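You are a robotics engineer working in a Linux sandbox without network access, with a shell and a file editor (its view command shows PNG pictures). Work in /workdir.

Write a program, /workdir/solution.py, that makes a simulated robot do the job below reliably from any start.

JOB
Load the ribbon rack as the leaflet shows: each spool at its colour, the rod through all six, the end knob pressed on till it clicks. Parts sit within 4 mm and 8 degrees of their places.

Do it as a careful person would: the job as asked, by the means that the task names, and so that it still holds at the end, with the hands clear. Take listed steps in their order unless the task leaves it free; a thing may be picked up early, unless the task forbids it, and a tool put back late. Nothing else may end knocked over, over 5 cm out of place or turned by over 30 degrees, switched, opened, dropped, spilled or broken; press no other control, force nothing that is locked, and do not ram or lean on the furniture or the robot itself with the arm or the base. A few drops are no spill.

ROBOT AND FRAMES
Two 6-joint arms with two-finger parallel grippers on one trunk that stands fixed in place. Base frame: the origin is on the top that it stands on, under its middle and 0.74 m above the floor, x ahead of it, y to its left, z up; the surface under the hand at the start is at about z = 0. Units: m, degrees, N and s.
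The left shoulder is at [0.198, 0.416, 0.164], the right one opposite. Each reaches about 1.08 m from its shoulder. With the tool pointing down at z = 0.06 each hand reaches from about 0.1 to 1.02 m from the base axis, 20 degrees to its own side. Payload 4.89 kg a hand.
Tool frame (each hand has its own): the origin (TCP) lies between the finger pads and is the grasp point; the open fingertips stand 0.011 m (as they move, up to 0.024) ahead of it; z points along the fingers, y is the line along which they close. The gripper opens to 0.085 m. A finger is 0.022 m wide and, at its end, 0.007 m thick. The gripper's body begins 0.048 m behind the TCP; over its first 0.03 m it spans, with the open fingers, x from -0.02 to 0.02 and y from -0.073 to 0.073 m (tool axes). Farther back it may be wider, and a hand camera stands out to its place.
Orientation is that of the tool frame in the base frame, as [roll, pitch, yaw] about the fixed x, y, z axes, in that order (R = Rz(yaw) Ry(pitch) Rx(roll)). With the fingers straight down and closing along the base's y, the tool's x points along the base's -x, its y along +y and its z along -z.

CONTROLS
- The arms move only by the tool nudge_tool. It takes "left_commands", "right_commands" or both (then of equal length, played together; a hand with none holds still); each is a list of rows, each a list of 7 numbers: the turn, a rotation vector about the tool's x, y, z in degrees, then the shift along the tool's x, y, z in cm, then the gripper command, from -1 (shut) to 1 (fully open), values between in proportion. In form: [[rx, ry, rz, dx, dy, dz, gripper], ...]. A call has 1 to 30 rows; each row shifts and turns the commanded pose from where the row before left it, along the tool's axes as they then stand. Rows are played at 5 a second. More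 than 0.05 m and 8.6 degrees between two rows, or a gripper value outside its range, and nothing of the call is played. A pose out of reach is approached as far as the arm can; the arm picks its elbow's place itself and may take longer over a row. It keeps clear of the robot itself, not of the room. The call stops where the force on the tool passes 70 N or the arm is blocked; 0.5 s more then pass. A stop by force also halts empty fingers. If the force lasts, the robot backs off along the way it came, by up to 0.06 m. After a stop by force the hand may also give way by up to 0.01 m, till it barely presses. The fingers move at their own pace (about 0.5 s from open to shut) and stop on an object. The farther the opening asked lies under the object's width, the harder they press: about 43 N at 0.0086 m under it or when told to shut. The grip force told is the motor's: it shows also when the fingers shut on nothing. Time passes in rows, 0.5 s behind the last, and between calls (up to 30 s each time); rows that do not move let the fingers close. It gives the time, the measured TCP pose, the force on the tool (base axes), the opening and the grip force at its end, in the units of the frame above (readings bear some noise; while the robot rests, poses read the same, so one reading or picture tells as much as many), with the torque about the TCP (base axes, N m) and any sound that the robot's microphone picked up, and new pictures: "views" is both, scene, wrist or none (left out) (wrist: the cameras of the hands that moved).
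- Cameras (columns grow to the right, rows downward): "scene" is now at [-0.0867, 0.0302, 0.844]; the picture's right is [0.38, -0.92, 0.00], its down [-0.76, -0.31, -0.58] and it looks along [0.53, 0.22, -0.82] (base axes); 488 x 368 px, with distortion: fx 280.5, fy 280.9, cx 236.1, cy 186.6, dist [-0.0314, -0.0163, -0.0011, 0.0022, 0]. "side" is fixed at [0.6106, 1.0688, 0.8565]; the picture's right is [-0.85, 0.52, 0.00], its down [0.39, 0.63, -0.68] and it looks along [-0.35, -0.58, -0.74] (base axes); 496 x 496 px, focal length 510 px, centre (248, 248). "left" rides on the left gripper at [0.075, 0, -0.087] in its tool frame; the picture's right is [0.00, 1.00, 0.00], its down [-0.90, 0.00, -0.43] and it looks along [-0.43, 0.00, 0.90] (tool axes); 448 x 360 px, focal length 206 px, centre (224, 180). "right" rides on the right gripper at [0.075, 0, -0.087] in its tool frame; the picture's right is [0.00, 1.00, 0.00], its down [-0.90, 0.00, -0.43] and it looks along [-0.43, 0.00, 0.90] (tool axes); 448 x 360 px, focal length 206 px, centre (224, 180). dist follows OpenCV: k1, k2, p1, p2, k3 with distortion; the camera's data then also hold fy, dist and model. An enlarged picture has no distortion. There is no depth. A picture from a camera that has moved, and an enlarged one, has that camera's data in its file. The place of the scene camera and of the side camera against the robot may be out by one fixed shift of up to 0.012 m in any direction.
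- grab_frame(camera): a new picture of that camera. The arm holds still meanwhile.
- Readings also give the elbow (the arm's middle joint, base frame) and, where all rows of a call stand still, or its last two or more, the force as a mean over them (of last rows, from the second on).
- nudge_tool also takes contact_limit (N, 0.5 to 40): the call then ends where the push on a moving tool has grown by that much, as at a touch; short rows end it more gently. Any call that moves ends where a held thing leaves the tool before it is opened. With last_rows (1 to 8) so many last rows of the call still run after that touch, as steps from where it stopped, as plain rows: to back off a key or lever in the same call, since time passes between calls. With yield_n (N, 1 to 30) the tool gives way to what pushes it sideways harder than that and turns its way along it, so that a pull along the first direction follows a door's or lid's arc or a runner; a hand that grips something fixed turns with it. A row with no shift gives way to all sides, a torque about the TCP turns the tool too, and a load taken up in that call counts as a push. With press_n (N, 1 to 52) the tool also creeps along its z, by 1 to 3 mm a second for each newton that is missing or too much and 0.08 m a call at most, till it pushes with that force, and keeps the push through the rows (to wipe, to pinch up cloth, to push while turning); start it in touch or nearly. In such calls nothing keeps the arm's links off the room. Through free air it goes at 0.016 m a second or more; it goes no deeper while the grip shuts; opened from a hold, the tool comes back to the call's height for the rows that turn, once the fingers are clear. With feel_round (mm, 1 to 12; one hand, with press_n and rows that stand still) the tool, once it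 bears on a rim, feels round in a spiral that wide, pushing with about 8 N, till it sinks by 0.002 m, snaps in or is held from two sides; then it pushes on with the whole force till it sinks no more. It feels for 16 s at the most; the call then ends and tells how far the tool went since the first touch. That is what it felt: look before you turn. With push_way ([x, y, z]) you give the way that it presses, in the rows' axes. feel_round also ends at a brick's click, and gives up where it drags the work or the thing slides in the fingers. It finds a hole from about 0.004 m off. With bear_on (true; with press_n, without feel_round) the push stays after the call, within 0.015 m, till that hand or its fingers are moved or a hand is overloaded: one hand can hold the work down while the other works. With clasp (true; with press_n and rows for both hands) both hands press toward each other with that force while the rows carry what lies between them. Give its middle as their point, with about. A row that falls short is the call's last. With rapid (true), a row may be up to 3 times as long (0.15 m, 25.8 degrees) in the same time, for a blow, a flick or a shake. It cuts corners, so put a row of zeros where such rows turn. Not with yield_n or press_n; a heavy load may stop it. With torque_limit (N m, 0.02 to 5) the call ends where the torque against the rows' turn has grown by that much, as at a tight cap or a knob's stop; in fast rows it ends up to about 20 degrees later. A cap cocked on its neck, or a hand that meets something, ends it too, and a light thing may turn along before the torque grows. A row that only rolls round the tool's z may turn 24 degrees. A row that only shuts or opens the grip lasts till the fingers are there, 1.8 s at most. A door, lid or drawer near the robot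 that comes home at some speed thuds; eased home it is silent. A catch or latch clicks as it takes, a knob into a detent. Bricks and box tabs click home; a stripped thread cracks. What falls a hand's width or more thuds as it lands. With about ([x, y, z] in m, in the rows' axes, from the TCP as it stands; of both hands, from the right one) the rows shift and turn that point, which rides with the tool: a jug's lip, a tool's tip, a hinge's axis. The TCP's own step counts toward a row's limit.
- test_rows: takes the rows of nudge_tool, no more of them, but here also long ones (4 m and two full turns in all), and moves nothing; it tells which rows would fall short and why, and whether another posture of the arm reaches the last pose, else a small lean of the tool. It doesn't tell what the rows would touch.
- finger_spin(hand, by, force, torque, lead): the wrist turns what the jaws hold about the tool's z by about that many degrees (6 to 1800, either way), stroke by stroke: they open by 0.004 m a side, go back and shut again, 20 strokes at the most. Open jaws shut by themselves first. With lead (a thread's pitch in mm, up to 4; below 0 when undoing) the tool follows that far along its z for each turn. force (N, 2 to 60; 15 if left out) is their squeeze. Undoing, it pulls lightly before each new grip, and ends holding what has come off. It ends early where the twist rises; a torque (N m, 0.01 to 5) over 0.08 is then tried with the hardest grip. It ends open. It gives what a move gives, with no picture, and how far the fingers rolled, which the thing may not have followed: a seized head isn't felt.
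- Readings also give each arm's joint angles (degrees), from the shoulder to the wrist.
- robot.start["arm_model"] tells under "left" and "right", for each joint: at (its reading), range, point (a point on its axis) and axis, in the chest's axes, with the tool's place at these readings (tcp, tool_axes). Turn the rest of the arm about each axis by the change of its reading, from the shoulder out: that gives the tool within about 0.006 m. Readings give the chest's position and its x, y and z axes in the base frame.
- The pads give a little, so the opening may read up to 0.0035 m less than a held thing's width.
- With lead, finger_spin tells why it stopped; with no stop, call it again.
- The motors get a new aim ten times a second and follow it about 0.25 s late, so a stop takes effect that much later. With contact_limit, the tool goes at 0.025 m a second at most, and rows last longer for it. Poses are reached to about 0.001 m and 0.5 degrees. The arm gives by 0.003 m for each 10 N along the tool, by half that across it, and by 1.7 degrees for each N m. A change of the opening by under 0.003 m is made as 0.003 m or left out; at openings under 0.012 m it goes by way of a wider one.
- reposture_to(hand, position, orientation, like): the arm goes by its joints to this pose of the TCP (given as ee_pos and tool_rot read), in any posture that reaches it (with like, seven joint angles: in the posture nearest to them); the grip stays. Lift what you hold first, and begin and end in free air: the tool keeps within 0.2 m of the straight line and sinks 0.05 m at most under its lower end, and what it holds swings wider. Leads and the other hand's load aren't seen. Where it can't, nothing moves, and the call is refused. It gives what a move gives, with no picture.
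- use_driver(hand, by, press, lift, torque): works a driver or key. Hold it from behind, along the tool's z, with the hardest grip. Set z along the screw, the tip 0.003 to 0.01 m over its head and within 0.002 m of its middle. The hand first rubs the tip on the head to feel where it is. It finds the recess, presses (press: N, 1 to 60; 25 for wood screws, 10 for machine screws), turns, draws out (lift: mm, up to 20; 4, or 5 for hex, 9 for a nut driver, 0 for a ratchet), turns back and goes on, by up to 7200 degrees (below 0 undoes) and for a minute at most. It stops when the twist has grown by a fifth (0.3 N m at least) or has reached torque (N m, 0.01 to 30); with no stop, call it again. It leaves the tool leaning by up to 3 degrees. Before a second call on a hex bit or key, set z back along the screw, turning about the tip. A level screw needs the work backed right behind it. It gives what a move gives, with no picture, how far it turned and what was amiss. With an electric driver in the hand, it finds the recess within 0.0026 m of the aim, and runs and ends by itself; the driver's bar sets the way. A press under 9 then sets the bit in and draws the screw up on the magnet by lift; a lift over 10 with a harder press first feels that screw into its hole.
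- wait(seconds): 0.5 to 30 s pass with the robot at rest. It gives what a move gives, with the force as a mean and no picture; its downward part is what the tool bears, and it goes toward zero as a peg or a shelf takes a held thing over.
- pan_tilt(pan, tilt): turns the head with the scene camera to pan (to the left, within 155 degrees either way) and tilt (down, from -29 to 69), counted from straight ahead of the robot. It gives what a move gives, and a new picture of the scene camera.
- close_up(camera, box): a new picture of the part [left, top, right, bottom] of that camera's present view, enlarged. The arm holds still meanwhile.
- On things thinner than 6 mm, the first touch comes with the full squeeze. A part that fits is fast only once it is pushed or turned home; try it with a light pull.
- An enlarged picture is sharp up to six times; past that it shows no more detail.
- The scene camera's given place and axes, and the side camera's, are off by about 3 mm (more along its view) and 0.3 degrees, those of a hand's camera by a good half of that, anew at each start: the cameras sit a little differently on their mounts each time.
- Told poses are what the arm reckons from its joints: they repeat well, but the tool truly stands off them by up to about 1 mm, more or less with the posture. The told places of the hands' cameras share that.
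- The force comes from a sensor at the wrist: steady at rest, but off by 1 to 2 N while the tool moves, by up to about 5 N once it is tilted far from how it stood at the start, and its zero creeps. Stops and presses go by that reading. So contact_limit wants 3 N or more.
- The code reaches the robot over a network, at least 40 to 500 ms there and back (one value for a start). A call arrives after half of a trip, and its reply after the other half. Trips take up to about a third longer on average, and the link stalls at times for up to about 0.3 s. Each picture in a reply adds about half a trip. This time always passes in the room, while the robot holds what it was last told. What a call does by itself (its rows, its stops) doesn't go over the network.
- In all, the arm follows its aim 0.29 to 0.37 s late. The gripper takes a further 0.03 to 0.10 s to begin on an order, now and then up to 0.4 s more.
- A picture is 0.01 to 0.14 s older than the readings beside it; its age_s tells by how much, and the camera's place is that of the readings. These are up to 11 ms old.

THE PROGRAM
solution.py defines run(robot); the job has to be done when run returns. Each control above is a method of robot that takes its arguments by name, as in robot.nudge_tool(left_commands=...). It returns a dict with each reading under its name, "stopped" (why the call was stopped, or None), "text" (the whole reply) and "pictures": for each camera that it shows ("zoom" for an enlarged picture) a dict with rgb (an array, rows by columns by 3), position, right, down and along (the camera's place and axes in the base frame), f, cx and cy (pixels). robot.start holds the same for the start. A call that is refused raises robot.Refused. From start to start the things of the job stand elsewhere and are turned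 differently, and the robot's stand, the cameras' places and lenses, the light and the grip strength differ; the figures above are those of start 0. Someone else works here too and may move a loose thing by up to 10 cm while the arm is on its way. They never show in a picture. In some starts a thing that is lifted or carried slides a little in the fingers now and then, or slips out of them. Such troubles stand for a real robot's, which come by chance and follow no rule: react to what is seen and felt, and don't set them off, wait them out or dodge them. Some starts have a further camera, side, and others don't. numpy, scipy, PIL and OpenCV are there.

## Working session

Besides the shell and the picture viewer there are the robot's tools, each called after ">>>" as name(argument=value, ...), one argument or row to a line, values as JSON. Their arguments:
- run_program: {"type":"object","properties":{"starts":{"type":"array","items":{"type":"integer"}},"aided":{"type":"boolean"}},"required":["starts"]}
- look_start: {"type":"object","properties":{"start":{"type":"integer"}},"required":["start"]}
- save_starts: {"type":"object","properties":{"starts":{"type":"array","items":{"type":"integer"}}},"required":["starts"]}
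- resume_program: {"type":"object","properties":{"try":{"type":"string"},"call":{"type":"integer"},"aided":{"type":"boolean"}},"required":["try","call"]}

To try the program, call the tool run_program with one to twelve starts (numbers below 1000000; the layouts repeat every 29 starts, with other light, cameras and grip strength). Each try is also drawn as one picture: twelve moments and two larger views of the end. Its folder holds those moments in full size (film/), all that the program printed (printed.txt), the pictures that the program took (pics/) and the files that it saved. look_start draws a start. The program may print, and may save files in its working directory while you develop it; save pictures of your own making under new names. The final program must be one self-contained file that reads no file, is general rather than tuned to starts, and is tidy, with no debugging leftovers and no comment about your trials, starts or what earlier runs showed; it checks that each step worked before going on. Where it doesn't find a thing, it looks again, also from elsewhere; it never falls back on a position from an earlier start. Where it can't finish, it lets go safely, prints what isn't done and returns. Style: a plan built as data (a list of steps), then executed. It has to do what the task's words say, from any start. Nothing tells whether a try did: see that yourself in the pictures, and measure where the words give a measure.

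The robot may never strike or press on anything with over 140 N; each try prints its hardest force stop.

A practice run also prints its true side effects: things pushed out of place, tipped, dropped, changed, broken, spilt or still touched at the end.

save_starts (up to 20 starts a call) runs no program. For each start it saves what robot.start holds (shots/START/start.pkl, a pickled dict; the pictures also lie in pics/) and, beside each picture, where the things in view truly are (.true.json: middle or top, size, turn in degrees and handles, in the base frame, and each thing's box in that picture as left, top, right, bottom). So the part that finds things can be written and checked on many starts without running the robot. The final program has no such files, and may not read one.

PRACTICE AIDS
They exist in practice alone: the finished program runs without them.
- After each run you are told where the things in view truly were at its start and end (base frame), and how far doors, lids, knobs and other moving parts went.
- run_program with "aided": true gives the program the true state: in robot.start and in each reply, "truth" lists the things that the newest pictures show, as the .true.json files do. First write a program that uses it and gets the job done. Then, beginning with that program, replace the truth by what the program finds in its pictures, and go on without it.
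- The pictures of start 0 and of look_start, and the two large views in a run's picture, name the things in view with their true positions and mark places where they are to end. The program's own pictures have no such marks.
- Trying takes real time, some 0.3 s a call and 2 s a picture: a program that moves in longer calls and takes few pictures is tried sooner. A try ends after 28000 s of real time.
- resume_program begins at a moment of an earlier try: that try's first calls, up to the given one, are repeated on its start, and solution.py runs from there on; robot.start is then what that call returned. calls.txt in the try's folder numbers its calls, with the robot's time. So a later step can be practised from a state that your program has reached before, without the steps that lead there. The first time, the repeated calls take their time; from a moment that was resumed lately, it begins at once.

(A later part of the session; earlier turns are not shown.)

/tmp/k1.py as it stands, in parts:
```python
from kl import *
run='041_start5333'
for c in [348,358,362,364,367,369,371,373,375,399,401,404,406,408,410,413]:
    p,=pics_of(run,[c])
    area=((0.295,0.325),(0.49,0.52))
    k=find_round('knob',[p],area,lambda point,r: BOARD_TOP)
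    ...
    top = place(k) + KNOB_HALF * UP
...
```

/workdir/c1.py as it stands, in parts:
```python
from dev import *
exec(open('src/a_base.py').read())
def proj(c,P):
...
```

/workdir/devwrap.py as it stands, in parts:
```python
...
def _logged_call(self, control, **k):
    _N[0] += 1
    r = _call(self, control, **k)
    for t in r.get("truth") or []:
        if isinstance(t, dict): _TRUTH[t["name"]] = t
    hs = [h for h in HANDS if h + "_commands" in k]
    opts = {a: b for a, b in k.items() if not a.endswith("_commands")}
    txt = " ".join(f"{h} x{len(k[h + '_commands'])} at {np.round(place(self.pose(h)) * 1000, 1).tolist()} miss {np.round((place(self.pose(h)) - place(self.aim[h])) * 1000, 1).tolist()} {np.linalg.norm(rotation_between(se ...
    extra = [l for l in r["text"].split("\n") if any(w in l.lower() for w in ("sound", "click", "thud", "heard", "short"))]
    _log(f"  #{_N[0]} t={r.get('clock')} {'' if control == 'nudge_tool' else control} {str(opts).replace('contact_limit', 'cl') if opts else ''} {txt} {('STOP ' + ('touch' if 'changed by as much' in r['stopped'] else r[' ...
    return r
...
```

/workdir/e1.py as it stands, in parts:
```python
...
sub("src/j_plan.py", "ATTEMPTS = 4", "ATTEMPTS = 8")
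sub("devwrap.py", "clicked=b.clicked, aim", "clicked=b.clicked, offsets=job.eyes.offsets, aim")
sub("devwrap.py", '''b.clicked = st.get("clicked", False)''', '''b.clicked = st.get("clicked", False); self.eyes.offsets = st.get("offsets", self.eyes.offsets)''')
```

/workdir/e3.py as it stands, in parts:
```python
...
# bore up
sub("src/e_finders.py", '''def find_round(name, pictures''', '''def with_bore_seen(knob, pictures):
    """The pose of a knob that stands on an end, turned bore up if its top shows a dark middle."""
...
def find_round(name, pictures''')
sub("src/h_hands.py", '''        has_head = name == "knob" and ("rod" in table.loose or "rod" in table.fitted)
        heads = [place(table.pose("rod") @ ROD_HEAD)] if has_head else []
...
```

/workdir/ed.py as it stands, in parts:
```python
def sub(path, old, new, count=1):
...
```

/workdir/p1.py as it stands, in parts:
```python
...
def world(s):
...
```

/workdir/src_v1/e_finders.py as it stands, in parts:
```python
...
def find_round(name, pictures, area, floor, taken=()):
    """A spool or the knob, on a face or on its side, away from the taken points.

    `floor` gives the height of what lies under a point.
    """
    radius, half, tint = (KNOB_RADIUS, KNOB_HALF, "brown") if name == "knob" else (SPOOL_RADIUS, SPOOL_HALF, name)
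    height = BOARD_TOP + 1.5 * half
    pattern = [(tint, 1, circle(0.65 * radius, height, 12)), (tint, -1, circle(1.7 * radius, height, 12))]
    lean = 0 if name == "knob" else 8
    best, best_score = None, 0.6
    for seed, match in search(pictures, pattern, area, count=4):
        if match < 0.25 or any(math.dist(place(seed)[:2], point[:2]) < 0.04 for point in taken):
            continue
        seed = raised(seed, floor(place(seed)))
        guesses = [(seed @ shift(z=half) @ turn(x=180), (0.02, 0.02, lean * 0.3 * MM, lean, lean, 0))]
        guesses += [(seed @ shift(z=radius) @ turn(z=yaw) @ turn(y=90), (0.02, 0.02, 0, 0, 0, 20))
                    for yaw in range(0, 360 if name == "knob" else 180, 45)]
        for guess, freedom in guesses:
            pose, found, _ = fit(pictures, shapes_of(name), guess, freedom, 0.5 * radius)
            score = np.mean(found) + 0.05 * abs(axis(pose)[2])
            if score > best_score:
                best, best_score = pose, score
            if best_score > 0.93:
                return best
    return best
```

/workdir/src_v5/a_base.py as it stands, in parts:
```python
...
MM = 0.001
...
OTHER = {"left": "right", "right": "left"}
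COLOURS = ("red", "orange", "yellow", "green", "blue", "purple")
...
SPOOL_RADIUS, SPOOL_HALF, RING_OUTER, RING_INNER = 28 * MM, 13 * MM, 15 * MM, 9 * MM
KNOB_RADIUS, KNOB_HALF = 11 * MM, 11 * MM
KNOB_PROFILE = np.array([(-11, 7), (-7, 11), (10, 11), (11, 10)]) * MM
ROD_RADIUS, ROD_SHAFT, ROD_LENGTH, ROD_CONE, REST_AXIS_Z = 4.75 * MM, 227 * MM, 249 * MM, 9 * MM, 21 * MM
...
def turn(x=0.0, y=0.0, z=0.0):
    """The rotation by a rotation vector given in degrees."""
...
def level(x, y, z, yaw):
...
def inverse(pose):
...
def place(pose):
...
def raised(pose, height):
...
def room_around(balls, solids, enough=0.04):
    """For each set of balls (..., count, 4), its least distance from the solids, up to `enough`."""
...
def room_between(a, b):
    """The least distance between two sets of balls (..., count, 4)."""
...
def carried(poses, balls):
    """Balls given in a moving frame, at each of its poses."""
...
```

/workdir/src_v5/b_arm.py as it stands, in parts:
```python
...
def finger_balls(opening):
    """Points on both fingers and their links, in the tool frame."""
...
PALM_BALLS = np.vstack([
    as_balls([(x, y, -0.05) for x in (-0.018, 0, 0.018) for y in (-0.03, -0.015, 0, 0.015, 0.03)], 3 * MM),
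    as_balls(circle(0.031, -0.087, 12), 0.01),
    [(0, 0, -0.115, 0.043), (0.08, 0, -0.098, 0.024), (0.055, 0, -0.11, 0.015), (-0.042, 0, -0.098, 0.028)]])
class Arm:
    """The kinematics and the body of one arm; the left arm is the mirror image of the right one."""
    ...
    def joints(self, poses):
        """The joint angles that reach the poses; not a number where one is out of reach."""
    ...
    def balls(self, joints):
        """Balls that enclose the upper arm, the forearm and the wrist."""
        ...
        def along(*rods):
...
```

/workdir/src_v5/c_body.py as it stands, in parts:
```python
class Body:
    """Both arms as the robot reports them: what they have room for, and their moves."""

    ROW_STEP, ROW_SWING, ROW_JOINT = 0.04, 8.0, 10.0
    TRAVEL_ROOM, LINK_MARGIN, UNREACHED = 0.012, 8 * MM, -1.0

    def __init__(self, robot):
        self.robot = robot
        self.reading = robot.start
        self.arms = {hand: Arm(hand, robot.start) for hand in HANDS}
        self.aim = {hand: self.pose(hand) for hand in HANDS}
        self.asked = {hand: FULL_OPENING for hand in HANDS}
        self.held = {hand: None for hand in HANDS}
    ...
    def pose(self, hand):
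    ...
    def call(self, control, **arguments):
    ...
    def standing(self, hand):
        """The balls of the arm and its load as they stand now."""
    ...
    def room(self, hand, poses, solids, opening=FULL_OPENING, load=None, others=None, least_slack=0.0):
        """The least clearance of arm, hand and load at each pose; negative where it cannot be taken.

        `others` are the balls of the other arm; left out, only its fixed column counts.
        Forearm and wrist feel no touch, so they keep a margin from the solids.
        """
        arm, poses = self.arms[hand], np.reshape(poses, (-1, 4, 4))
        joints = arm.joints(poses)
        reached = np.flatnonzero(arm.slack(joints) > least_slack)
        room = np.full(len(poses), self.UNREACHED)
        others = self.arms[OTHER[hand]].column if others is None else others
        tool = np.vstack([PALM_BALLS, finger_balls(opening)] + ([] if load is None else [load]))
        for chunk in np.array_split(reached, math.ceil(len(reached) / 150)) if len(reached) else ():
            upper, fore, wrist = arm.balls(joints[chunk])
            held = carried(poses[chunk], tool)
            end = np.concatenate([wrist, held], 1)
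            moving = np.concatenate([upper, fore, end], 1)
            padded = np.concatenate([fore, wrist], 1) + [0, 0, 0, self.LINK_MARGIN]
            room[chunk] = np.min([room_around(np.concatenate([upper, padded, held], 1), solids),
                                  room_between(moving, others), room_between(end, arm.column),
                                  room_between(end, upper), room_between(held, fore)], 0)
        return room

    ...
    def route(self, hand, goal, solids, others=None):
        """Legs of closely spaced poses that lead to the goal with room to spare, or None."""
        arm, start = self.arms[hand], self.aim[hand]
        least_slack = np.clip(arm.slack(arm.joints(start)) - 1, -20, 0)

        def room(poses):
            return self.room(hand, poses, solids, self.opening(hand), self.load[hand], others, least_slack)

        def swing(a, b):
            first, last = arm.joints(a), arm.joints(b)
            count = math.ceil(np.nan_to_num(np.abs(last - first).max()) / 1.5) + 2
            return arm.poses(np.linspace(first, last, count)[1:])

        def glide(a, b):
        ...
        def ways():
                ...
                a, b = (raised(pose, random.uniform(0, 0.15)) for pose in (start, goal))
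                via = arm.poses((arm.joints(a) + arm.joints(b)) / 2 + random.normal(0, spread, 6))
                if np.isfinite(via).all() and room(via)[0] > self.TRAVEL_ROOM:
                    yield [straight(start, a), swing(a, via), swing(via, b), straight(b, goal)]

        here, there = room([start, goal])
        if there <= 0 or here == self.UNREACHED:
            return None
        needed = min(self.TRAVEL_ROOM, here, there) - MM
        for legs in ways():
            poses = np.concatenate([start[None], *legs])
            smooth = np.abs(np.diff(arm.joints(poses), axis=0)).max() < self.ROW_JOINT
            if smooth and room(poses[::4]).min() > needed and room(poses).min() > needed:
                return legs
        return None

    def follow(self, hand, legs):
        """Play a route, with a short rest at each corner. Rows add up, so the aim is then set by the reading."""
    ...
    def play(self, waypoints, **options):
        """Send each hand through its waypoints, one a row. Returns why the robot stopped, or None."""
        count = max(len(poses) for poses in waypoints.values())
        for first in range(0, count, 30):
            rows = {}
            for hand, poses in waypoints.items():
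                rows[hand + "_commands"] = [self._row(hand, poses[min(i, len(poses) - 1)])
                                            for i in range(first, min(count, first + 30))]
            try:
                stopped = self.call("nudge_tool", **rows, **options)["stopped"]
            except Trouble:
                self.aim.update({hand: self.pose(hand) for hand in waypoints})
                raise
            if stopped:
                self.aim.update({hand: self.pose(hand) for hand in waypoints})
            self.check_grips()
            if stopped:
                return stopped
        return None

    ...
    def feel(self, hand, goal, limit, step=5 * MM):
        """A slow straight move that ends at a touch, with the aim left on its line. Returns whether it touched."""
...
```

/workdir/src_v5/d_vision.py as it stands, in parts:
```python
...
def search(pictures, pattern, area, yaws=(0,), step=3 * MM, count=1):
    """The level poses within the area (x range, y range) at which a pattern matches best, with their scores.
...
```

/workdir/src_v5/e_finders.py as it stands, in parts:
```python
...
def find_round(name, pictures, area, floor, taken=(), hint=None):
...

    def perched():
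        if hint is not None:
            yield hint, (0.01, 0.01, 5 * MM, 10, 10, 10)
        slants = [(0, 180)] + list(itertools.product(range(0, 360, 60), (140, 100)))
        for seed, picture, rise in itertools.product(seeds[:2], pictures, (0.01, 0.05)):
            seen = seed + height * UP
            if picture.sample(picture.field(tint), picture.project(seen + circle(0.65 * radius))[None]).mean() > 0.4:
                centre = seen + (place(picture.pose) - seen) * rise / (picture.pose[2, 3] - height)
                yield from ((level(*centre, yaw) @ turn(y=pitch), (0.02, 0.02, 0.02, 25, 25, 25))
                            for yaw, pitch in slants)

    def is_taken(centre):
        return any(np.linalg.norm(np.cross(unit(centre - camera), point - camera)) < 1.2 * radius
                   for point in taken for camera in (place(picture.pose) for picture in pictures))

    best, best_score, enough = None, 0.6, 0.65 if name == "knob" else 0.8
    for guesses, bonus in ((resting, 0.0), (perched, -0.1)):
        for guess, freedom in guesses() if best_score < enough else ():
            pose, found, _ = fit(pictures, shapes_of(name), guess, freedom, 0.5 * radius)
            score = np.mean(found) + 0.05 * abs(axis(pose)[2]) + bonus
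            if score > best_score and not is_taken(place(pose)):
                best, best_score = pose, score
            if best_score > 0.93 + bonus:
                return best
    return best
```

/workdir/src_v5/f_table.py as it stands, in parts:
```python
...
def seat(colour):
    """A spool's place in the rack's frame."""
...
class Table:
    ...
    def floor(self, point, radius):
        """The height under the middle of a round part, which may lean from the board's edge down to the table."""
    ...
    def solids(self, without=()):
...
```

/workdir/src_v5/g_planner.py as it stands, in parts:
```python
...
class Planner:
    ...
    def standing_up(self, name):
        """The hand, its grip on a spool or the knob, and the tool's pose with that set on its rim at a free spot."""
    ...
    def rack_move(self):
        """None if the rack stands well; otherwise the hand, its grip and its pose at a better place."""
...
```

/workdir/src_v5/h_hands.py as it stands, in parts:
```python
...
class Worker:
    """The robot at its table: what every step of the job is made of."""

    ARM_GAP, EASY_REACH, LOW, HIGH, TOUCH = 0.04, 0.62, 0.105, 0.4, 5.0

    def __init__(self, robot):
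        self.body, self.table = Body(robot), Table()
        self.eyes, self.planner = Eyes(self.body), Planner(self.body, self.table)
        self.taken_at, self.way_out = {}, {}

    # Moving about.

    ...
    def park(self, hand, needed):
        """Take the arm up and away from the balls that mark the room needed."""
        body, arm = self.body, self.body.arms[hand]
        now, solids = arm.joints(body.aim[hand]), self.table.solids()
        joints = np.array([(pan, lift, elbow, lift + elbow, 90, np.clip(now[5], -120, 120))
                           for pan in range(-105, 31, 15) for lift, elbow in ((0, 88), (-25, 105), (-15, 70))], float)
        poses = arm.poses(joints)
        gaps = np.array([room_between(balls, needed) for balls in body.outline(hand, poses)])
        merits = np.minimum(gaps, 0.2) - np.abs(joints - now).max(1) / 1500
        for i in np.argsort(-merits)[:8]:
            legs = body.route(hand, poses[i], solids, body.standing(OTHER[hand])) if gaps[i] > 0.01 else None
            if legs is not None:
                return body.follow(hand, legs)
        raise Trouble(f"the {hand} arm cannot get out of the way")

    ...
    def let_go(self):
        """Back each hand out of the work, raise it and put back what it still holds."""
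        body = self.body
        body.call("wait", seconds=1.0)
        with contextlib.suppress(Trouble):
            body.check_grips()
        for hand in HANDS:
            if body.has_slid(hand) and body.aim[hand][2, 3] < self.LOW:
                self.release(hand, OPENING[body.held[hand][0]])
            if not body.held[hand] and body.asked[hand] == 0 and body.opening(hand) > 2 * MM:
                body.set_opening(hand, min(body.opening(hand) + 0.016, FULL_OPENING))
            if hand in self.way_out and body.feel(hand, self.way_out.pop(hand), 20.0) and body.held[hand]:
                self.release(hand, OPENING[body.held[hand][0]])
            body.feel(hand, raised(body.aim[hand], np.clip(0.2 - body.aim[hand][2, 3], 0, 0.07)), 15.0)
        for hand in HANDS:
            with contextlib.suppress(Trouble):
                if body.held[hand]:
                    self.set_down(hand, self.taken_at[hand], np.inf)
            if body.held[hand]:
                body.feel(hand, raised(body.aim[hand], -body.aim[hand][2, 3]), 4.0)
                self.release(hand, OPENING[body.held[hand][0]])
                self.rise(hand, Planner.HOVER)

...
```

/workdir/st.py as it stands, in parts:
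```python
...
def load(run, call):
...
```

```bash
cd /workdir && python3 - <<'E'
from ed import sub
sub('src/c_body.py', "TRAVEL_ROOM, LINK_MARGIN, UNREACHED = 0.012, 8 * MM, -1.0", "TRAVEL_ROOM, LINK_MARGIN, SELF_MARGIN, UNREACHED = 0.012, 8 * MM, 0.03, -1.0")
sub('src/c_body.py', """        Forearm and wrist feel no touch, so they keep a margin from the solids.
""", """        Forearm and wrist feel no touch, so they keep a margin from the solids; all keep one from the robot.
""")
sub('src/c_body.py', """            room[chunk] = np.min([room_around(np.concatenate([upper, padded, held], 1), solids),
                                  room_between(moving, others), room_between(end, arm.column),
                                  room_between(end, upper), room_between(held, fore)], 0)
""", """            from_robot = np.min([room_between(moving, others), room_between(end, arm.column),
                                 room_between(end, upper), room_between(held, fore)], 0)
            room[chunk] = np.minimum(room_around(np.concatenate([upper, padded, held], 1), solids),
                                     from_robot - self.SELF_MARGIN)
""")
E
cat ed.py; (for k in 0 1; do python3 p1.py $(seq $k 2 28) > /tmp/p1_new_$k.txt 2>&1 & done; wait) && cat /tmp/p1_new_*.txt | sort -n | sed 's/ [0-9]*s$//' > /tmp/n.txt; cat /tmp/p1_old_*.txt | sort -n | sed 's/ [0-9]*s$//' > /tmp/o.txt; diff /tmp/o.txt /tmp/n.txt | grep '^>' | cut -c1-220
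```

```text
def sub(path, old, new, count=1):
    path = "/workdir/" + path
    s = open(path).read()
    assert old in s, (path, old)
    open(path, "w").write(s.replace(old, new) if count == 0 else s.replace(old, new, count))
> 0 yb=0.34 rack l -107->-90 [-0.11  0.  ] c2.1 | r:l55 c1.5l o:l55 c2.0l y:l55 c1.5l g:l45 c2.6l b:l45 c1.8l p:l55 c1.4l knob [0.7, 1.0, 1.0]
> 1 yb=-0.25 rack r -14->-89 [-0.12 -0.  ] c2.0 | r:r45 c3.5r o:r45 c1.9r y:r74 c1.8r g:r55 c1.9r b:r45 c1.6r p:r55 c1.4r knob [1.3, 1.1]
> 2 yb=0.36 rack l -86->-90 [-0.09  0.06] c2.1 | r:l55 c1.7l o:l45 c2.4l y:l55 c1.3l g:l45 c2.7l b:l45 c2.2l p:l55 c1.6l knob [0.9, 0.8, 1.3]
> 3 yb=0.34 rack l -19->-90 [-0.08  0.01] c3.1 | r:l55 c1.3l o:l45 c1.9l y:l55 c1.6l g:l45 c1.9l b:l45 c2.1l p:l55 c1.8l knob [0.4, 0.6, 0.9]
> 4 yb=0.34 rack l -25->-90 [-0.11 -0.  ] c2.3 | r:l55 c2.0l o:l55 c1.9l y:l55 c1.4l g:l45 c2.8l b:l45 c1.9l p:l55 c1.5l knob [0.5, 0.8, 1.0]
> 5 yb=0.34 rack l 104->-90 [-0.11  0.  ] c3.2 | r:l55 c1.6l o:l55 c1.5l y:l55 c1.4l g:l-25 c2.9l b:l45 c1.8l p:l55 c1.5l knob [0.5, 0.7, 0.8]
> 6 yb=0.33 rack l 12->-91 [-0.11  0.  ] c2.7 | r:l55 c2.0l o:l55 c1.9l y:l55 c1.6l g:l45 c2.1l b:l45 c1.9l p:l55 c1.4l knob [0.7, 0.9, 1.1]
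> 7 yb=-0.23 rack l -178->-90 [-0.09  0.02] c2.4 | r:r45 c2.9r o:r55 c1.8l y:r55 c3.1l g:r55 c1.6r b:l55 c1.7r p:r55 c1.5r knob [0.7, 0.8, 1.4]
> 8 yb=0.34 rack l 170->-90 [-0.09  0.03] c2.5 | r:l55 c2.0l o:l55 c1.8l y:l55 c1.3l g:l45 c2.2l b:l45 c1.7l p:l55 c1.5l knob [0.5, 0.8, 0.9]
> 9 yb=0.32 rack l -81->-89 [-0.11  0.02] c2.3 | r:l45 c2.2l o:l45 c2.9l y:l55 c1.6l g:l-35 c2.9l b:l45 c1.9l p:l45 c2.1r knob [0.6, 0.7, 1.2]
> 10 yb=0.32 rack l -9->-90 [-0.11 -0.  ] c2.9 | r:l55 c1.6l o:l45 c2.1l y:l55 c1.7l g:l45 c2.6l b:l55 c1.7l p:l55 c1.6l knob [0.5, 0.7, 0.9]
> 11 yb=0.34 rack l 28->-90 [-0.11  0.  ] c2.4 | r:l55 c1.9l o:l45 c2.1l y:l55 c1.4l g:l45 c2.4l b:l45 c1.8l p:l45 c1.6l knob [0.5, 0.7, 0.8]
> 12 yb=0.34 rack stays -90 c1.4 | r:l55 c2.0l o:l45 c1.8l y:l55 c1.3l g:l45 c2.4l b:l45 c1.7l p:l55 c1.5l knob [0.5, 0.7, 0.8]
> 13 yb=0.34 rack l 29->-90 [-0.11  0.02] c2.4 | r:l45 c2.4l o:l55 c1.9l y:l55 c1.5l g:l45 c2.0l b:l45 c2.1l p:l55 c1.5l knob [0.6, 0.9, 1.1]
> 14 yb=0.31 rack l 160->-90 [-0.11  0.  ] c2.6 | r:l45 c2.3l o:l45 c1.9l y:l55 c1.6l g:l-35 c2.8l b:l45 c1.9l p:l55 c1.6l knob [0.6, 0.7, 1.2]
> 16 yb=0.33 rack l -20->-103 [-0.09 -0.03] c3.3 | r:l55 c1.6l o:l55 c1.8l y:l65 c1.6l g:l45 c2.9l b:l45 c2.0l p:l55 c1.5l knob [0.6, 0.9, 1.0]
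> 17 yb=0.34 rack l 167->-90 [-0.12  0.  ] c2.6 | r:l55 c1.9l o:l55 c1.6l y:l55 c1.5l g:l45 c2.2l b:l45 c1.8l p:l55 c1.4l knob [0.5, 0.7, 0.7]
> 18 yb=0.34 rack l 2->-99 [-0.08 -0.03] c5.1 | r:l55 c1.8l o:l45 c2.3l y:l55 c2.7l g:l-35 c3.0l b:l45 c2.7l p:l55 c2.0r knob [0.5, 0.7, 1.1]
> 19 yb=0.34 rack stays -104 c2.0 | r:l45 c1.9l o:l45 c2.7l y:l55 c1.4l g:l45 c2.5l b:l55 c1.5l p:l55 c1.5l knob [0.4, 0.7, 0.8]
> 20 yb=0.36 rack l -113->-90 [-0.09  0.03] c2.5 | r:l55 c1.9l o:l55 c1.7l y:l55 c1.3l g:l45 c2.1l b:l45 c1.8l p:l55 c1.5l knob [0.5, 0.8, 0.8]
> 21 yb=0.32 rack l -89->-101 [-0.09 -0.01] c2.9 | r:l55 c2.0l o:l45 c2.5l y:l55 c1.6l g:l45 c3.5l b:l55 c2.2l p:l55 c1.8l knob [0.6, 0.7, 1.2]
> 23 yb=0.34 rack stays -92 c2.6 | r:l55 c1.7l o:l55 c2.0l y:l55 c1.8l g:l45 c2.6l b:l45 c1.7l p:l55 c1.5l knob [1.2, 1.3, 1.4]
> 24 yb=0.05 rack stays -91 c1.9 | r:l55 c1.5l o:l45 c2.0l y:r55 c1.4l g:l55 c1.6l b:l55 c1.5l p:l55 c1.5l knob [1.1, 1.3, 1.5]
> 25 yb=-0.27 rack r -170->-90 [-0.12  0.  ] c2.3 | r:r45 c2.4r o:l45 c1.6l y:r55 c1.9r g:l55 c1.6r b:r55 c1.9r p:r65 c1.5r knob [0.8, 0.8, 2.3]
> 26 yb=0.34 rack stays -91 c2.7 | r:l45 c1.8l o:l55 c2.4l y:l55 c1.7l g:l-35 c3.0l b:l45 c2.2l p:l55 c1.7l knob [0.5, 0.7, 1.2]
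> 27 yb=-0.24 rack r -169->-90 [-0.11 -0.02] c2.1 | r:r-45 c2.9r o:r45 c1.8r y:r74 c1.8r g:r55 c1.5r b:r45 c1.5r p:r55 c1.4r knob [1.0, 1.2, 1.8]
> 28 yb=0.32 rack l -89->-89 [-0.09  0.  ] c2.8 | r:l55 c1.8l o:l45 c2.3l y:l45 c1.8l g:l45 c2.2l b:l55 c1.5l p:l55 c1.7l knob [0.8, 1.1, 1.2]
```

```bash
cd /workdir && cat > /tmp/p2.py <<'E'
import sys
sys.argv=[sys.argv[0]]+sys.argv[1:]
exec(open('/workdir/p1.py').read().split("if __name__")[0])
def own(b,hand,pose,opening):
    arm=b.arms[hand]; poses=np.array([pose,raised(pose,0.085)])
    upper,fore,wrist=arm.balls(arm.joints(poses)); held=carried(poses,np.vstack([PALM_BALLS,finger_balls(opening)]))
    end=np.concatenate([wrist,held],1); moving=np.concatenate([upper,fore,end],1)
    v=[room_between(moving,b.arms[OTHER[hand]].column).min(),room_between(end,arm.column).min(),room_between(end,upper).min(),room_between(held,fore).min()]
    return min(v),'ocuf'[int(np.argmin(v))]
Body.SELF_MARGIN=float(sys.argv[1])
for s in map(int,sys.argv[2:]):
    b,t,p=world(s); line=f'{s} '
    m=p.rack_move()
    if m:
        h,g,goal=m; t.loose['rack']=goal@inverse(g)@t.loose['rack']
        for q in (g,goal):
            v,k=own(b,h,q,0.076)
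            if v<0.06: line+=f' rack{v*1000:.0f}{k}'
    for c in COLOURS:
        if c not in t.loose: continue
        h,g,d=p.standing_up(c); lean=np.degrees(np.arcsin(-(inverse(g)@t.loose[c])[0,2]))
        for n,q in (('g',g),('d',d)):
            v,k=own(b,h,q,0.076)
            if v<0.06 or (lean<0 and n=='g'): line+=f' {c[0]}{n}({lean:.0f}):{v*1000:.0f}{k}'
        del t.loose[c]; t.fitted[c]=seat(c)
    print(line,flush=True)
E
(for k in 0 1; do PYTHONPATH=.:$PYTHONPATH python3 /tmp/p2.py 0 $(seq $k 2 28) > /tmp/p2_$k.txt 2>&1 & done; wait); cat /tmp/p2_?.txt | sort -n; grep -l "" /dev/null; grep -h "== put" runs/*/log.txt | wc -l
```

```text
0  od(45):41f gg(45):24f bg(45):40f pg(55):40f
1  rg(65):17f gd(45):44f bg(45):52f
2  od(45):55f gg(45):42f bg(45):45f pg(55):60f pd(55):57f
3  rack51u od(45):44f yg(55):36f gg(55):36f bg(45):25f
4  od(45):41f gg(55):21f bg(45):40f pg(55):48f
5  rack53u od(55):58f gg(45):17f bg(45):41f pg(55):49f
6  gg(45):35f bg(45):39f
7  rg(45):19f od(45):46f yg(55):37u bg(55):47f
8  od(45):41f gg(55):20f bg(45):49f
9  rack56u yd(45):48f gg(45):24f bg(45):56f bd(45):44f pg(45):50u pd(45):48f
10  rack35u gg(45):25f bg(55):53f
11  od(45):41f gg(45):22f bg(45):40f pg(55):37f
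12  rd(45):52f gg(45):47f bg(45):54f pg(55):56f
13  rd(45):55f od(55):59f gg(55):36f bg(45):45f bd(45):46f
14  yd(45):48f gg(45):17f bg(45):49f pg(55):34f pd(55):57f
15  od(45):45f gg(55):45f bg(45):49f
16  gg(45):28f bg(55):22f
17  od(55):58f gg(45):33f bg(45):41f
18  rack54u od(45):47f yg(55):20f gg(45):17f bg(45):19f pg(55):56u
19  rd(45):41f od(45):44f gg(55):21f
20  rack56u od(45):43f gg(65):34u bg(45):51f pd(55):57f
21  rack48u gg(55):21f bg(55):43f pg(55):60u
22  od(55):60f gg(45):53f pg(55):56f
23  yg(55):50f gg(45):39f bg(45):42f
24  rd(55):57f yd(55):56f bg(45):43f bd(45):40f
25  rg(55):34f od(45):47f bd(55):58f
26  rd(45):50f yg(55):59f gg(45):32f bg(45):31f bd(45):48f pg(55):57f
27  rg(55):24f bd(45):54f
28  rack55u rd(45):43f od(45):47f yg(55):49f pg(55):40u pd(55):60f
760
```

```bash
cd /workdir && cat x_self.py; ls runs/044_start18; head -70 runs/044_start18/printed.txt | cut -c1-200
```

```text
def run(robot):
    import pickle
    job = Job(robot); body = job.body; hand = "left"; arm = body.arms[hand]
    job.gather("left"); job.gather("right")
    job.travel("right", downward(0.3, -0.6, 0.4))
    job.travel(hand, downward(0.38, 0.5, 0.32))
    rng = np.random.default_rng(1)
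    def self_room(joints):
        poses = arm.poses(joints)
        upper, fore, wrist = arm.balls(joints)
        held = carried(poses, np.vstack([PALM_BALLS, finger_balls(0.085)]))
        end = np.concatenate([wrist, held], 1)
        return np.min([room_between(end, arm.column), room_between(end, upper), room_between(held, fore)], 0)
    now = arm.joints(body.aim[hand]); out = []; shown = 0
    while len(out) < 450:
        q = np.array([now[0], rng.uniform(-50, 50), rng.uniform(100, 160), rng.uniform(-40, 200), rng.uniform(25, 155), rng.uniform(-170, 170)])
        p = arm.poses(q[None])[0]
        if not (0.0 < p[2, 3] < 0.5) or axis(p)[2] > 0.1: continue
        if self_room(q[None])[0] > -0.02: continue
        path = np.linspace(now, q, 200); r = self_room(path)
        a = np.argmax(r < 0.055); b = np.argmax(r < -0.02)
        if a == 0 or b <= a: continue
        qs = np.vstack([np.linspace(now, path[a], 11)[1:], np.linspace(path[a], path[b], 21)[1:]])
        last, rows = body.aim[hand], []
        for pose in arm.poses(qs):
            rows.append([float(v) for v in (*rotation_between(last, pose), *(last[:3, :3].T @ (place(pose) - place(last)) * 100), 1)]); last = pose
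        try: text = robot.test_rows(left_commands=rows)["text"]
        except robot.Refused as e: text = "REFUSED " + str(e)
        if shown < 2: print(text[:500]); shown += 1
        out.append((qs, text))
    pickle.dump((out, {k: v for k, v in robot.start.items() if k in ("arm_model", "chest position")}), open("self.pkl", "wb"))
calls.txt
film
film.png
pics
printed.txt
self.pkl
solution.py
left hand would fall short: row 20, 21, 22, 23, 24, 25, 26, 27, 28, 29, 30 (row 20: the arm would meet the robot's body; short by 0.003 m and 1.0 degrees; no clear posture reaches the last pose from h
left hand would fall short: row 23, 24, 25, 26, 27, 28, 29, 30 (row 23: the arm would meet the robot's body; short by 0.004 m and 1.0 degrees; no clear posture reaches the last pose from here)
```

```bash
cd /workdir && cat > /tmp/s2.py <<'E'
from st import *
import re
out, start = pickle.load(open('runs/044_start18/self.pkl','rb'))
arm = Arm('left', start)
rows=[]
for qs,text in out:
    m=re.search(r'\(row (\d+): ([^;]*);',text)
    if not m: continue
    i=int(m.group(1))-1
    q=qs[max(i-1,0):i+1]
    poses=arm.poses(q); upper,fore,wrist=arm.balls(q)
    held=carried(poses,np.vstack([PALM_BALLS,finger_balls(0.085)])); end=np.concatenate([wrist,held],1)
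    v=np.array([room_between(end,arm.column),room_between(end,upper),room_between(held,fore)]).mean(1)
    rows.append((v,m.group(2)))
for k,n in enumerate('cuf'):
    sel=[(v,w) for v,w in rows if np.argmin(v)==k]
    vals=np.array([v[k] for v,w in sel])*1000
    if len(vals): print(n,len(vals),np.percentile(vals,[0,10,50,90,97,100]).round(0),collections.Counter(w for v,w in sel))
# with margins: what is left
for mc,mu,mf in ((0,0,0),(.03,.03,0),(.03,.03,.008),(.025,.03,.01)):
    vals=np.array([min(v-[mc,mu,mf]) for v,w in rows])*1000
    print(mc,mu,mf,np.percentile(vals,[50,90,97,99,100]).round(0), (vals>2.5).sum(), (vals>11).sum())
E
PYTHONPATH=.:$PYTHONPATH python3 /tmp/s2.py
```

```text
c 135 [-20.   2.  12.  24.  29.  32.] Counter({"the arm would meet the robot's body": 135})
u 276 [-10.   5.  14.  21.  23.  26.] Counter({"the arm would meet the robot's body": 276})
f 13 [-14.  -7.   0.  16.  20.  22.] Counter({"the arm would meet the robot's body": 13})
0 0 0 [13. 21. 26. 29. 32.] 393 268
0.03 0.03 0 [-16.  -8.  -2.   1.   8.] 3 0
0.03 0.03 0.008 [-16.  -8.  -2.  -0.   2.] 0 0
0.025 0.03 0.01 [-15.  -7.   0.   4.   7.] 10 0
```

```bash
cd /workdir && python3 - <<'E'
from ed import sub
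sub('src/c_body.py', "TRAVEL_ROOM, LINK_MARGIN, SELF_MARGIN, UNREACHED = 0.012, 8 * MM, 0.03, -1.0", "TRAVEL_ROOM, LINK_MARGIN, HOUSING_MARGIN, UNREACHED = 0.012, 8 * MM, 0.03, -1.0")
sub('src/c_body.py', """        Forearm and wrist feel no touch, so they keep a margin from the solids; all keep one from the robot.
""", """        Forearm and wrist feel no touch, so they keep a margin from the solids. A wider one is kept from
        the shoulder, the upper arm and the other arm, whose housings stand out of their balls.
""")
sub('src/c_body.py', """            from_robot = np.min([room_between(moving, others), room_between(end, arm.column),
                                 room_between(end, upper), room_between(held, fore)], 0)
            room[chunk] = np.minimum(room_around(np.concatenate([upper, padded, held], 1), solids),
                                     from_robot - self.SELF_MARGIN)
""", """            housings = np.min([room_between(moving, others), room_between(end, arm.column),
                               room_between(end, upper)], 0)
            room[chunk] = np.min([room_around(np.concatenate([upper, padded, held], 1), solids),
                                  room_between(held, fore), housings - self.HOUSING_MARGIN], 0)
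""")
sub('src/h_hands.py', "ARM_GAP, EASY_REACH, LOW, HIGH, TOUCH = 0.04,", "ARM_GAP, EASY_REACH, LOW, HIGH, TOUCH = 0.05,")
E
(for k in 0 1; do python3 p1.py $(seq $k 2 28) > /tmp/p1_new_$k.txt 2>&1 & done; wait) && cat /tmp/p1_new_*.txt | sort -n | sed 's/ [0-9]*s$//' > /tmp/n.txt; diff /tmp/o.txt /tmp/n.txt | grep '^>' | cut -c1-220
```

```text
> 3 yb=0.34 rack l -19->-90 [-0.08  0.01] c3.1 | r:l55 c1.3l o:l45 c1.9l y:l55 c1.5l g:l55 c1.8l b:l45 c1.8l p:l55 c1.8l knob [0.4, 0.6, 0.9]
> 5 yb=0.34 rack l 104->-90 [-0.11  0.  ] c3.2 | r:l55 c1.6l o:l55 c1.5l y:l55 c1.4l g:l45 c2.8l b:l45 c1.6l p:l55 c1.4l knob [0.5, 0.7, 0.8]
> 7 yb=-0.23 rack l -178->-90 [-0.09  0.02] c2.4 | r:r45 c2.6r o:r45 c1.6l y:r55 c3.1l g:r55 c1.6r b:l55 c1.5r p:r55 c1.5r knob [0.6, 0.7, 1.1]
> 9 yb=0.32 rack l -81->-89 [-0.11  0.02] c2.3 | r:l45 c2.2l o:l45 c2.9l y:l45 c1.5l g:l45 c2.1l b:l45 c1.7l p:l45 c2.0r knob [0.6, 0.7, 1.2]
> 10 yb=0.32 rack l -9->-90 [-0.11 -0.  ] c2.9 | r:l55 c1.6l o:l45 c2.1l y:l55 c1.6l g:l45 c2.5l b:l55 c1.7l p:l55 c1.6l knob [0.5, 0.7, 0.9]
> 20 yb=0.36 rack l -113->-90 [-0.09  0.03] c2.5 | r:l55 c1.9l o:l45 c1.7l y:l55 c1.3l g:l45 c2.1l b:l45 c1.8l p:l55 c1.5l knob [0.5, 0.8, 0.8]
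> 21 yb=0.32 rack l -89->-101 [-0.09 -0.01] c2.9 | r:l55 c2.0l o:l45 c2.5l y:l55 c1.6l g:l45 c3.5l b:l55 c1.8l p:l55 c1.8l knob [0.6, 0.7, 1.2]
> 23 yb=0.34 rack stays -92 c2.6 | r:l55 c1.7l o:l55 c2.0l y:l55 c1.8l g:l45 c2.4l b:l45 c1.5l p:l55 c1.5l knob [1.2, 1.3, 1.4]
> 26 yb=0.34 rack stays -91 c2.7 | r:l45 c1.8l o:l55 c2.4l y:l55 c1.7l g:l45 c2.4l b:l45 c1.8l p:l55 c1.7l knob [0.5, 0.7, 1.2]
> 28 yb=0.32 rack l -89->-89 [-0.09  0.  ] c2.8 | r:l45 c1.6l o:l45 c2.2l y:l55 c1.7l g:l45 c2.2l b:l55 c1.5l p:l55 c1.7l knob [0.8, 1.1, 1.2]
```

```bash
cd /workdir && for r in 042_start7529 043_start7529; do echo "== $r"; cut -c1-700 runs/$r/printed.txt | head -30; done; cat runs/041_start7529/printed.txt; cat probe.py; grep -h "short" runs/*/log.txt | cut -c1-420 | sed 's/^.*\[.\(.*short.*\)$/\1/' | sort | uniq -c | sort -rn | head -20
```

```text
== 042_start7529
clock: 396.2
left_ee_pos: [0.2244, 0.4168, 0.0767]
left_tool_rot: [-140.2, -33.8, -174.0]
left_ft_force: [-1.2, 4.2, 1.1]
left_wrist_torque: [-0.29, -0.24, 0.28]
left_grip_width: 0.0559
left_grasp_force: 38.9
left_joint angles: [-59.4, -10.5, 0.0, 144.8, 84.0, 87.8, -41.9]
left_elbow: [0.0269, 0.35, 0.5819]
left hand out of reach, approached as far as the arm can: row 4 (row 4: the arm would meet the robot's body; short by 0.024 m and 0.0 degrees)
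left joints allow a turn about the tool's z of: [0.0, -70.0]
the left upper arm leant on something, up to 21 N
== 043_start7529
clock: 394.7
left_ee_pos: [0.2379, 0.4131, 0.1008]
left_tool_rot: [-151.7, -40.8, -157.8]
left_ft_force: [12.0, 22.3, -6.5]
left_wrist_torque: [-0.06, -0.44, 0.31]
left_grip_width: 0.0559
left_grasp_force: 39.0
left_joint angles: [-56.1, -14.2, 0.0, 141.8, 79.6, 85.9, -25.0]
left_elbow: [0.0079, 0.33, 0.5759]
left hand out of reach, approached as far as the arm can: row 8 (row 8: the arm would meet the robot's body; short by 0.008 m and 4.0 degrees)
left joints allow a turn about the tool's z of: [0.0, -20.0]
the left upper arm leant on something, up to 22 N
Could not put the purple spool at its dot: the left hand fell short of its aim.
The rack is loaded and the knob has clicked.
def run(robot):
    lines = robot.start["text"].splitlines()
    print("\n".join(l for l in lines if not l.startswith(("right", "chest", "head")))[:1500])
      5 !! TROUBLE the left hand fell short of its aim
      1 !! TROUBLE the rod sticks 22 mm short of its place
      1 !! TROUBLE the right hand fell short of its aim
```

```bash
cd /workdir && python3 - <<'E'
from ed import sub
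sub('src/c_body.py', """                stopped = self.call("nudge_tool", **rows, **options)["stopped"]
            except Trouble:
                self.aim.update({hand: self.pose(hand) for hand in waypoints})
                raise
            if stopped:
""", """                reply = self.call("nudge_tool", **rows, **options)
            except Trouble:
                self.aim.update({hand: self.pose(hand) for hand in waypoints})
                raise
            hindered = re.search(r"out of reach|leant on something", reply["text"])
            stopped = reply["stopped"] or (hindered and hindered.group())
            if stopped:
""")
sub('src/c_body.py', """        needed = min(self.TRAVEL_ROOM, here, there) - MM
        for legs in ways():
            poses = np.concatenate([start[None], *legs])
            smooth = np.abs(np.diff(arm.joints(poses), axis=0)).max() < self.ROW_JOINT
            if smooth and room(poses[::4]).min() > needed and room(poses).min() > needed:
                return legs
        return None
""", """        least, tight = min(self.TRAVEL_ROOM, here, there) - MM, None
        for legs in ways():
            poses = np.concatenate([start[None], *legs])
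            smooth = np.abs(np.diff(arm.joints(poses), axis=0)).max() < self.ROW_JOINT
            if smooth and room(poses[::4]).min() > least:
                clear = room(poses)
                from_ends = np.linalg.norm(place(poses)[:, None] - [place(start), place(goal)], axis=2).min(1)
                if (clear > np.where(from_ends < self.NEAR_END, least, self.TRAVEL_ROOM - MM)).all():
                    return legs
                tight = tight or (legs if clear.min() > least else None)
        return tight
""")
sub('src/c_body.py', """        \"\"\"Legs of closely spaced poses that lead to the goal with room to spare, or None.\"\"\"
""", """        \"\"\"Legs of closely spaced poses that lead to the goal with room to spare, or None.

        Where an end has less room, so may the route: near its ends if that will do, otherwise all along.
        \"\"\"
""")
sub('src/c_body.py', "    TRAVEL_ROOM, LINK_MARGIN, HOUSING_MARGIN, UNREACHED = 0.012, 8 * MM, 0.03, -1.0", "    TRAVEL_ROOM, NEAR_END, LINK_MARGIN, HOUSING_MARGIN, UNREACHED = 0.012, 0.12, 8 * MM, 0.03, -1.0")
sub('src/h_hands.py', """            body.feel(hand, raised(body.aim[hand], np.clip(0.2 - body.aim[hand][2, 3], 0, 0.07)), 15.0)
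""", """            with contextlib.suppress(Trouble):
                body.feel(hand, raised(body.aim[hand], np.clip(0.2 - body.aim[hand][2, 3], 0, 0.07)), 15.0)
""")
sub('src/h_hands.py', """            legs = body.route(hand, poses[i], solids, body.standing(OTHER[hand])) if gaps[i] > 0.01 else None
            if legs is not None:
                return body.follow(hand, legs)
""", """            legs = gaps[i] > body.HOUSING_MARGIN and body.route(hand, poses[i], solids, body.standing(OTHER[hand]))
            if legs:
                return body.follow(hand, legs)
""")
sub('devwrap.py', '("sound", "click", "thud", "heard", "short")', '("sound", "click", "thud", "heard", "short", "leant")')
E
cat /tmp/t3.py; PYTHONPATH=.:/tmp:$PYTHONPATH python3 /tmp/k1.py
```

```text
"""kinematic dry run of the first moves on every saved start"""
from st import *
import time
class Done(Exception): pass
class Fake:
    class Refused(Exception): pass
    def __init__(s, start): s.start=start; s.r=dict(start); s.n=0; s.rows=0; s.frames=0; s.gap=9; s.job=None
    def nudge_tool(s, **k):
        s.n+=1; r=dict(s.r, stopped=None, text="")
        for h in HANDS:
            if h+'_commands' not in k: continue
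            p=shift(*r[h+'_ee_pos']); p[:3,:3]=Rotation.from_euler('xyz',r[h+'_tool_rot'],degrees=True).as_matrix()
            b=s.job.body
            for row in k[h+'_commands']:
                assert np.linalg.norm(row[:3])<=8.6 and np.linalg.norm(row[3:6])<=5
                p=p@shift(*np.array(row[3:6])/100)@turn(*row[:3]); s.rows+=1
                assert np.isfinite(b.arms[h].joints(p)).all()
                s.gap=min(s.gap, room_between(b.outline(h,p[None])[0], b.standing(OTHER[h])))
            r[h+'_ee_pos']=place(p); r[h+'_tool_rot']=Rotation.from_matrix(p[:3,:3]).as_euler('xyz',degrees=True)
        s.r=r; return r
    def grab_frame(s, camera):
        s.frames+=1
        if s.frames==6: raise Done
        return dict(s.r, text="", pictures={camera: dict(s.start['pictures'][camera], rgb=np.zeros((360,448,3)))})
import st
st.find_board=lambda pictures: None
res=[]
for n in sorted(map(int, [p.split('/')[-1] for p in glob.glob('shots/*')])):
    f=Fake(pickle.load(open(f'shots/{n}/start.pkl','rb'))); f.job=job=Job(f)
    try: job.find_work()
    except Done: res.append((n,f.rows,round(float(f.gap),3)))
    except Trouble as t: print(n,'TROUBLE',t,f.frames)
print(len(res),'ok; most rows',sorted(res,key=lambda r:-r[1])[:4],'least gap',sorted(res,key=lambda r:r[2])[:4])
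348 [0.2898 0.5105 0.02  ] [-1.     -0.0046  0.    ] mid/ring 1.04 found 0.94 -> 0.0 cam [0.2405 0.5345 0.4398]
358 [0.2926 0.5105 0.02  ] [ 0. -0. -1.] mid/ring 1.28 found 0.84 -> -1.0 cam [0.242  0.5358 0.439 ]
362 [0.2893 0.5105 0.02  ] [ 0.998  -0.0632  0.    ] mid/ring 0.80 found 0.89 -> 0.0 cam [0.2469 0.5105 0.2361]
364 [0.2891 0.5108 0.02  ] [ 0.999  -0.0442  0.    ] mid/ring 0.81 found 0.87 -> 0.0 cam [0.2472 0.5098 0.2353]
367 [0.2926 0.5089 0.02  ] [ 0. -0. -1.] mid/ring 0.79 found 0.64 -> -1.0 cam [0.1885 0.5319 0.1903]
369 [0.2894 0.507  0.02  ] [0.9841 0.1775 0.    ] mid/ring 0.80 found 0.88 -> 0.0 cam [0.2896 0.5511 0.2315]
371 [0.2921 0.5094 0.02  ] [-0.9743  0.2251  0.    ] mid/ring 1.20 found 0.84 -> 0.0 cam [0.2563 0.4807 0.2349]
373 [0.2922 0.5093 0.02  ] [-0.9783  0.2071  0.    ] mid/ring 1.23 found 0.80 -> 0.0 cam [0.2603 0.482  0.2361]
375 [0.2889 0.5099 0.02  ] [ 0.9816 -0.1907  0.    ] mid/ring 0.78 found 0.83 -> 0.0 cam [0.256  0.483  0.2356]
399 [0.289  0.5108 0.02  ] [ 0.9987 -0.0505  0.    ] mid/ring 0.84 found 0.85 -> 0.0 cam [0.2463 0.5091 0.2361]
401 [0.2889 0.5107 0.02  ] [ 0.9975 -0.0708  0.    ] mid/ring 0.81 found 0.89 -> 0.0 cam [0.2467 0.5103 0.2353]
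404 [0.293  0.5091 0.02  ] [ 0. -0. -1.] mid/ring 0.79 found 0.62 -> -1.0 cam [0.1894 0.5353 0.1899]
406 [0.2891 0.507  0.02  ] [0.9893 0.1461 0.    ] mid/ring 0.80 found 0.88 -> 0.0 cam [0.2897 0.5506 0.2323]
408 [0.2923 0.5094 0.02  ] [-0.9827  0.185   0.    ] mid/ring 1.20 found 0.84 -> 0.0 cam [0.2555 0.4803 0.2353]
410 [0.2915 0.5106 0.02  ] [-0.8483 -0.5295  0.    ] mid/ring 0.78 found 0.71 -> 0.0 cam [0.192  0.5465 0.1905]
413 [0.295  0.5095 0.02  ] [-0.976  -0.2178  0.    ] mid/ring 1.03 found 0.87 -> 0.0 cam [0.3776 0.5771 0.19  ]
```

```bash
cd /workdir && python3 - <<'E'
from ed import sub
sub('src/e_finders.py', """    def perched():
""", """    def on_chamfer():
        for (x, y, z), yaw in itertools.product(seeds[:2] if name == "knob" else (), range(0, 360, 45)):
            yield level(x, y, floor((x, y, z), radius) + KNOB_CHAMFER, yaw) @ turn(y=45), (0.02, 0.02, 0, 0, 0, 20)

    def perched():
""")
sub('src/e_finders.py', """    best, best_score, enough = None, 0.6, 0.65 if name == "knob" else 0.8
    for guesses, bonus in ((resting, 0.0), (perched, -0.1)):
        for guess, freedom in guesses() if best_score < enough else ():
""", """    best, best_score = None, 0.6
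    for guesses, bonus, enough in ((resting, 0.0, 1), (on_chamfer, -0.06, 1),
                                   (perched, -0.1, 0.65 if name == "knob" else 0.8)):
        for guess, freedom in guesses() if best_score < enough else ():
""")
sub('src/a_base.py', """KNOB_RADIUS, KNOB_HALF = 11 * MM, 11 * MM
""", """KNOB_RADIUS, KNOB_HALF, KNOB_CHAMFER = 11 * MM, 11 * MM, 12.7 * MM
""")
E
PYTHONPATH=.:/tmp:$PYTHONPATH python3 /tmp/k1.py; cat pic.py; grep -c "locate knob" runs/*/log.txt | awk -F: '$2>4' | tr '\n' ' '; grep -B3 -m3 "locate knob" runs/039_start429/log.txt | cut -c1-200
```

```text
348 [0.2898 0.5105 0.02  ] [-1.     -0.0046  0.    ] mid/ring 1.04 found 0.94 -> 0.0 cam [0.2405 0.5345 0.4398]
358 [0.2888 0.5102 0.0217] [0.7066 0.0273 0.7071] mid/ring 0.94 found 0.99 -> 0.71 cam [0.242  0.5358 0.439 ]
362 [0.2893 0.5105 0.02  ] [ 0.998  -0.0632  0.    ] mid/ring 0.80 found 0.89 -> 0.0 cam [0.2469 0.5105 0.2361]
364 [0.2894 0.5109 0.0217] [0.7069 0.0157 0.7071] mid/ring 0.90 found 0.91 -> 0.71 cam [0.2472 0.5098 0.2353]
367 [0.2908 0.5104 0.0217] [-0.7065  0.029   0.7071] mid/ring 0.77 found 0.99 -> 0.71 cam [0.1885 0.5319 0.1903]
369 [0.2907 0.5075 0.0217] [0.6383 0.3043 0.7071] mid/ring 0.88 found 0.91 -> 0.71 cam [0.2896 0.5511 0.2315]
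371 [0.2891 0.5097 0.0217] [ 0.6299 -0.3213  0.7071] mid/ring 0.84 found 0.90 -> 0.71 cam [0.2563 0.4807 0.2349]
373 [0.2911 0.5093 0.0217] [-0.7065  0.0291  0.7071] mid/ring 1.08 found 0.98 -> 0.71 cam [0.2603 0.482  0.2361]
375 [0.2892 0.5095 0.0217] [ 0.6395 -0.3016  0.7071] mid/ring 0.85 found 0.91 -> 0.71 cam [0.256  0.483  0.2356]
399 [0.2891 0.5106 0.0217] [ 0.6959 -0.1254  0.7071] mid/ring 0.91 found 0.89 -> 0.71 cam [0.2463 0.5091 0.2361]
401 [0.2889 0.5107 0.02  ] [ 0.9975 -0.0708  0.    ] mid/ring 0.81 found 0.89 -> 0.0 cam [0.2467 0.5103 0.2353]
404 [0.2912 0.5107 0.0217] [-0.7064  0.0323  0.7071] mid/ring 0.77 found 0.98 -> 0.71 cam [0.1894 0.5353 0.1899]
406 [0.2903 0.5076 0.0217] [0.6787 0.1985 0.7071] mid/ring 0.90 found 0.90 -> 0.71 cam [0.2897 0.5506 0.2323]
408 [0.2892 0.5096 0.0217] [ 0.6319 -0.3174  0.7071] mid/ring 0.85 found 0.91 -> 0.71 cam [0.2555 0.4803 0.2353]
410 [0.2912 0.5109 0.0217] [-0.7065  0.03    0.7071] mid/ring 0.79 found 0.99 -> 0.71 cam [0.192  0.5465 0.1905]
413 [0.295  0.5095 0.02  ] [-0.976  -0.2178  0.    ] mid/ring 1.03 found 0.87 -> 0.0 cam [0.3776 0.5771 0.19  ]
"""pic.py RUN call [call ...]: montage of the pictures taken at these calls"""
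import sys, glob, os, re
from mont import mont
def picture_of(run, call):
    calls = [int(l.split()[0]) for l in open(f'/workdir/runs/{run}/calls.txt') if re.search('close_up|grab_frame', l)]
    fs = [f for f in sorted(glob.glob(f'/workdir/runs/{run}/pics/*.png')) if not os.path.basename(f).startswith('000')]
    return fs[calls[-len(fs):].index(call)]
if __name__ == '__main__':
    fs = [picture_of(sys.argv[1], int(c)) for c in sys.argv[2:]]
    print(fs); mont(fs, 'v/a.png', min(3, len(fs)), 520)
runs/014_start31/log.txt:6 runs/015_start58/log.txt:10 runs/015_start59/log.txt:12 runs/015_start65/log.txt:13 runs/015_start74/log.txt:12 runs/015_start75/log.txt:8 runs/015_start77/log.txt:12 runs/015_start78/log.txt:12 runs/015_start79/log.txt:8 runs/015_start83/log.txt:10 runs/015_start84/log.txt:12 runs/015_start85/log.txt:10 runs/016_start58/log.txt:5 runs/017_start85/log.txt:9 runs/018_start85/log.txt:6 runs/019_start85/log.txt:8 runs/020_start85/log.txt:6 runs/023_start89/log.txt:6 runs/023_start99/log.txt:7 runs/025_start105/log.txt:7 runs/025_start107/log.txt:5 runs/025_start111/log.txt:5 runs/026_start114/log.txt:20 runs/026_start115/log.txt:12 runs/026_start116/log.txt:5 runs/026_start117/log.txt:15 runs/026_start119/log.txt:7 runs/026_start121/log.txt:14 runs/026_start122/log.txt:18 runs/027_start116/log.txt:7 runs/027_start121/log.txt:8 runs/027_start123/log.txt:8 runs/027_start124/log.txt:7 runs/027_start125/log.txt:8 runs/027_start126/log.txt:10   #39 t=88.8   left x11 at [318.7, 536.7, 352.6] miss [1.2, 0.7, -0.6] 0.62deg F [-0.4, -0.6, 0.0] w 85.3  
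  #40 t=None close_up {'camera': 'left', 'box': [82, 0, 369, 231]}   
    locate rod: [440.6, 257.5, 29.9] z[0.036, 0.999, 0.0] yaw 87.9 
    locate knob: [417.9, 442.7, 20.0] z[0.0, -0.0, -1.0] yaw 0.0 
--
    fit [337.3, 362.9, 9.0] z[0.0, 0.0, 1.0] yaw -91.9 moved [0.2, -0.3, 0.0] found [1.0, 1.0, 1.0, 1.0]
  #274 t=523.1   left x4 at [423.7, 473.2, 148.3] miss [0.4, -0.1, -0.3] 0.14deg F [-0.8, -0.8, 0.1] w 30.5  
  #275 t=None close_up {'camera': 'left', 'box': [178, 93, 268, 165]}   
    locate knob: [418.1, 443.1, 20.0] z[0.0, -0.0, -1.0] yaw 0.0 
  #276 t=524.8   left x1 at [423.6, 473.1, 148.0] miss [-0.1, -0.1, -0.3] 0.12deg F [-1.0, -1.1, 0.0] w 46.4  
  #277 t=527.5   left x9 at [427.5, 453.2, 120.5] miss [0.4, -0.0, 0.1] 0.13deg F [0.1, 0.7, -0.5] w 46.4  
  #278 t=None close_up {'camera': 'left', 'box': [179, 213, 269, 285]}   
    locate knob: [418.5, 443.4, 20.0] z[0.0, -0.0, -1.0] yaw 0.0 
```

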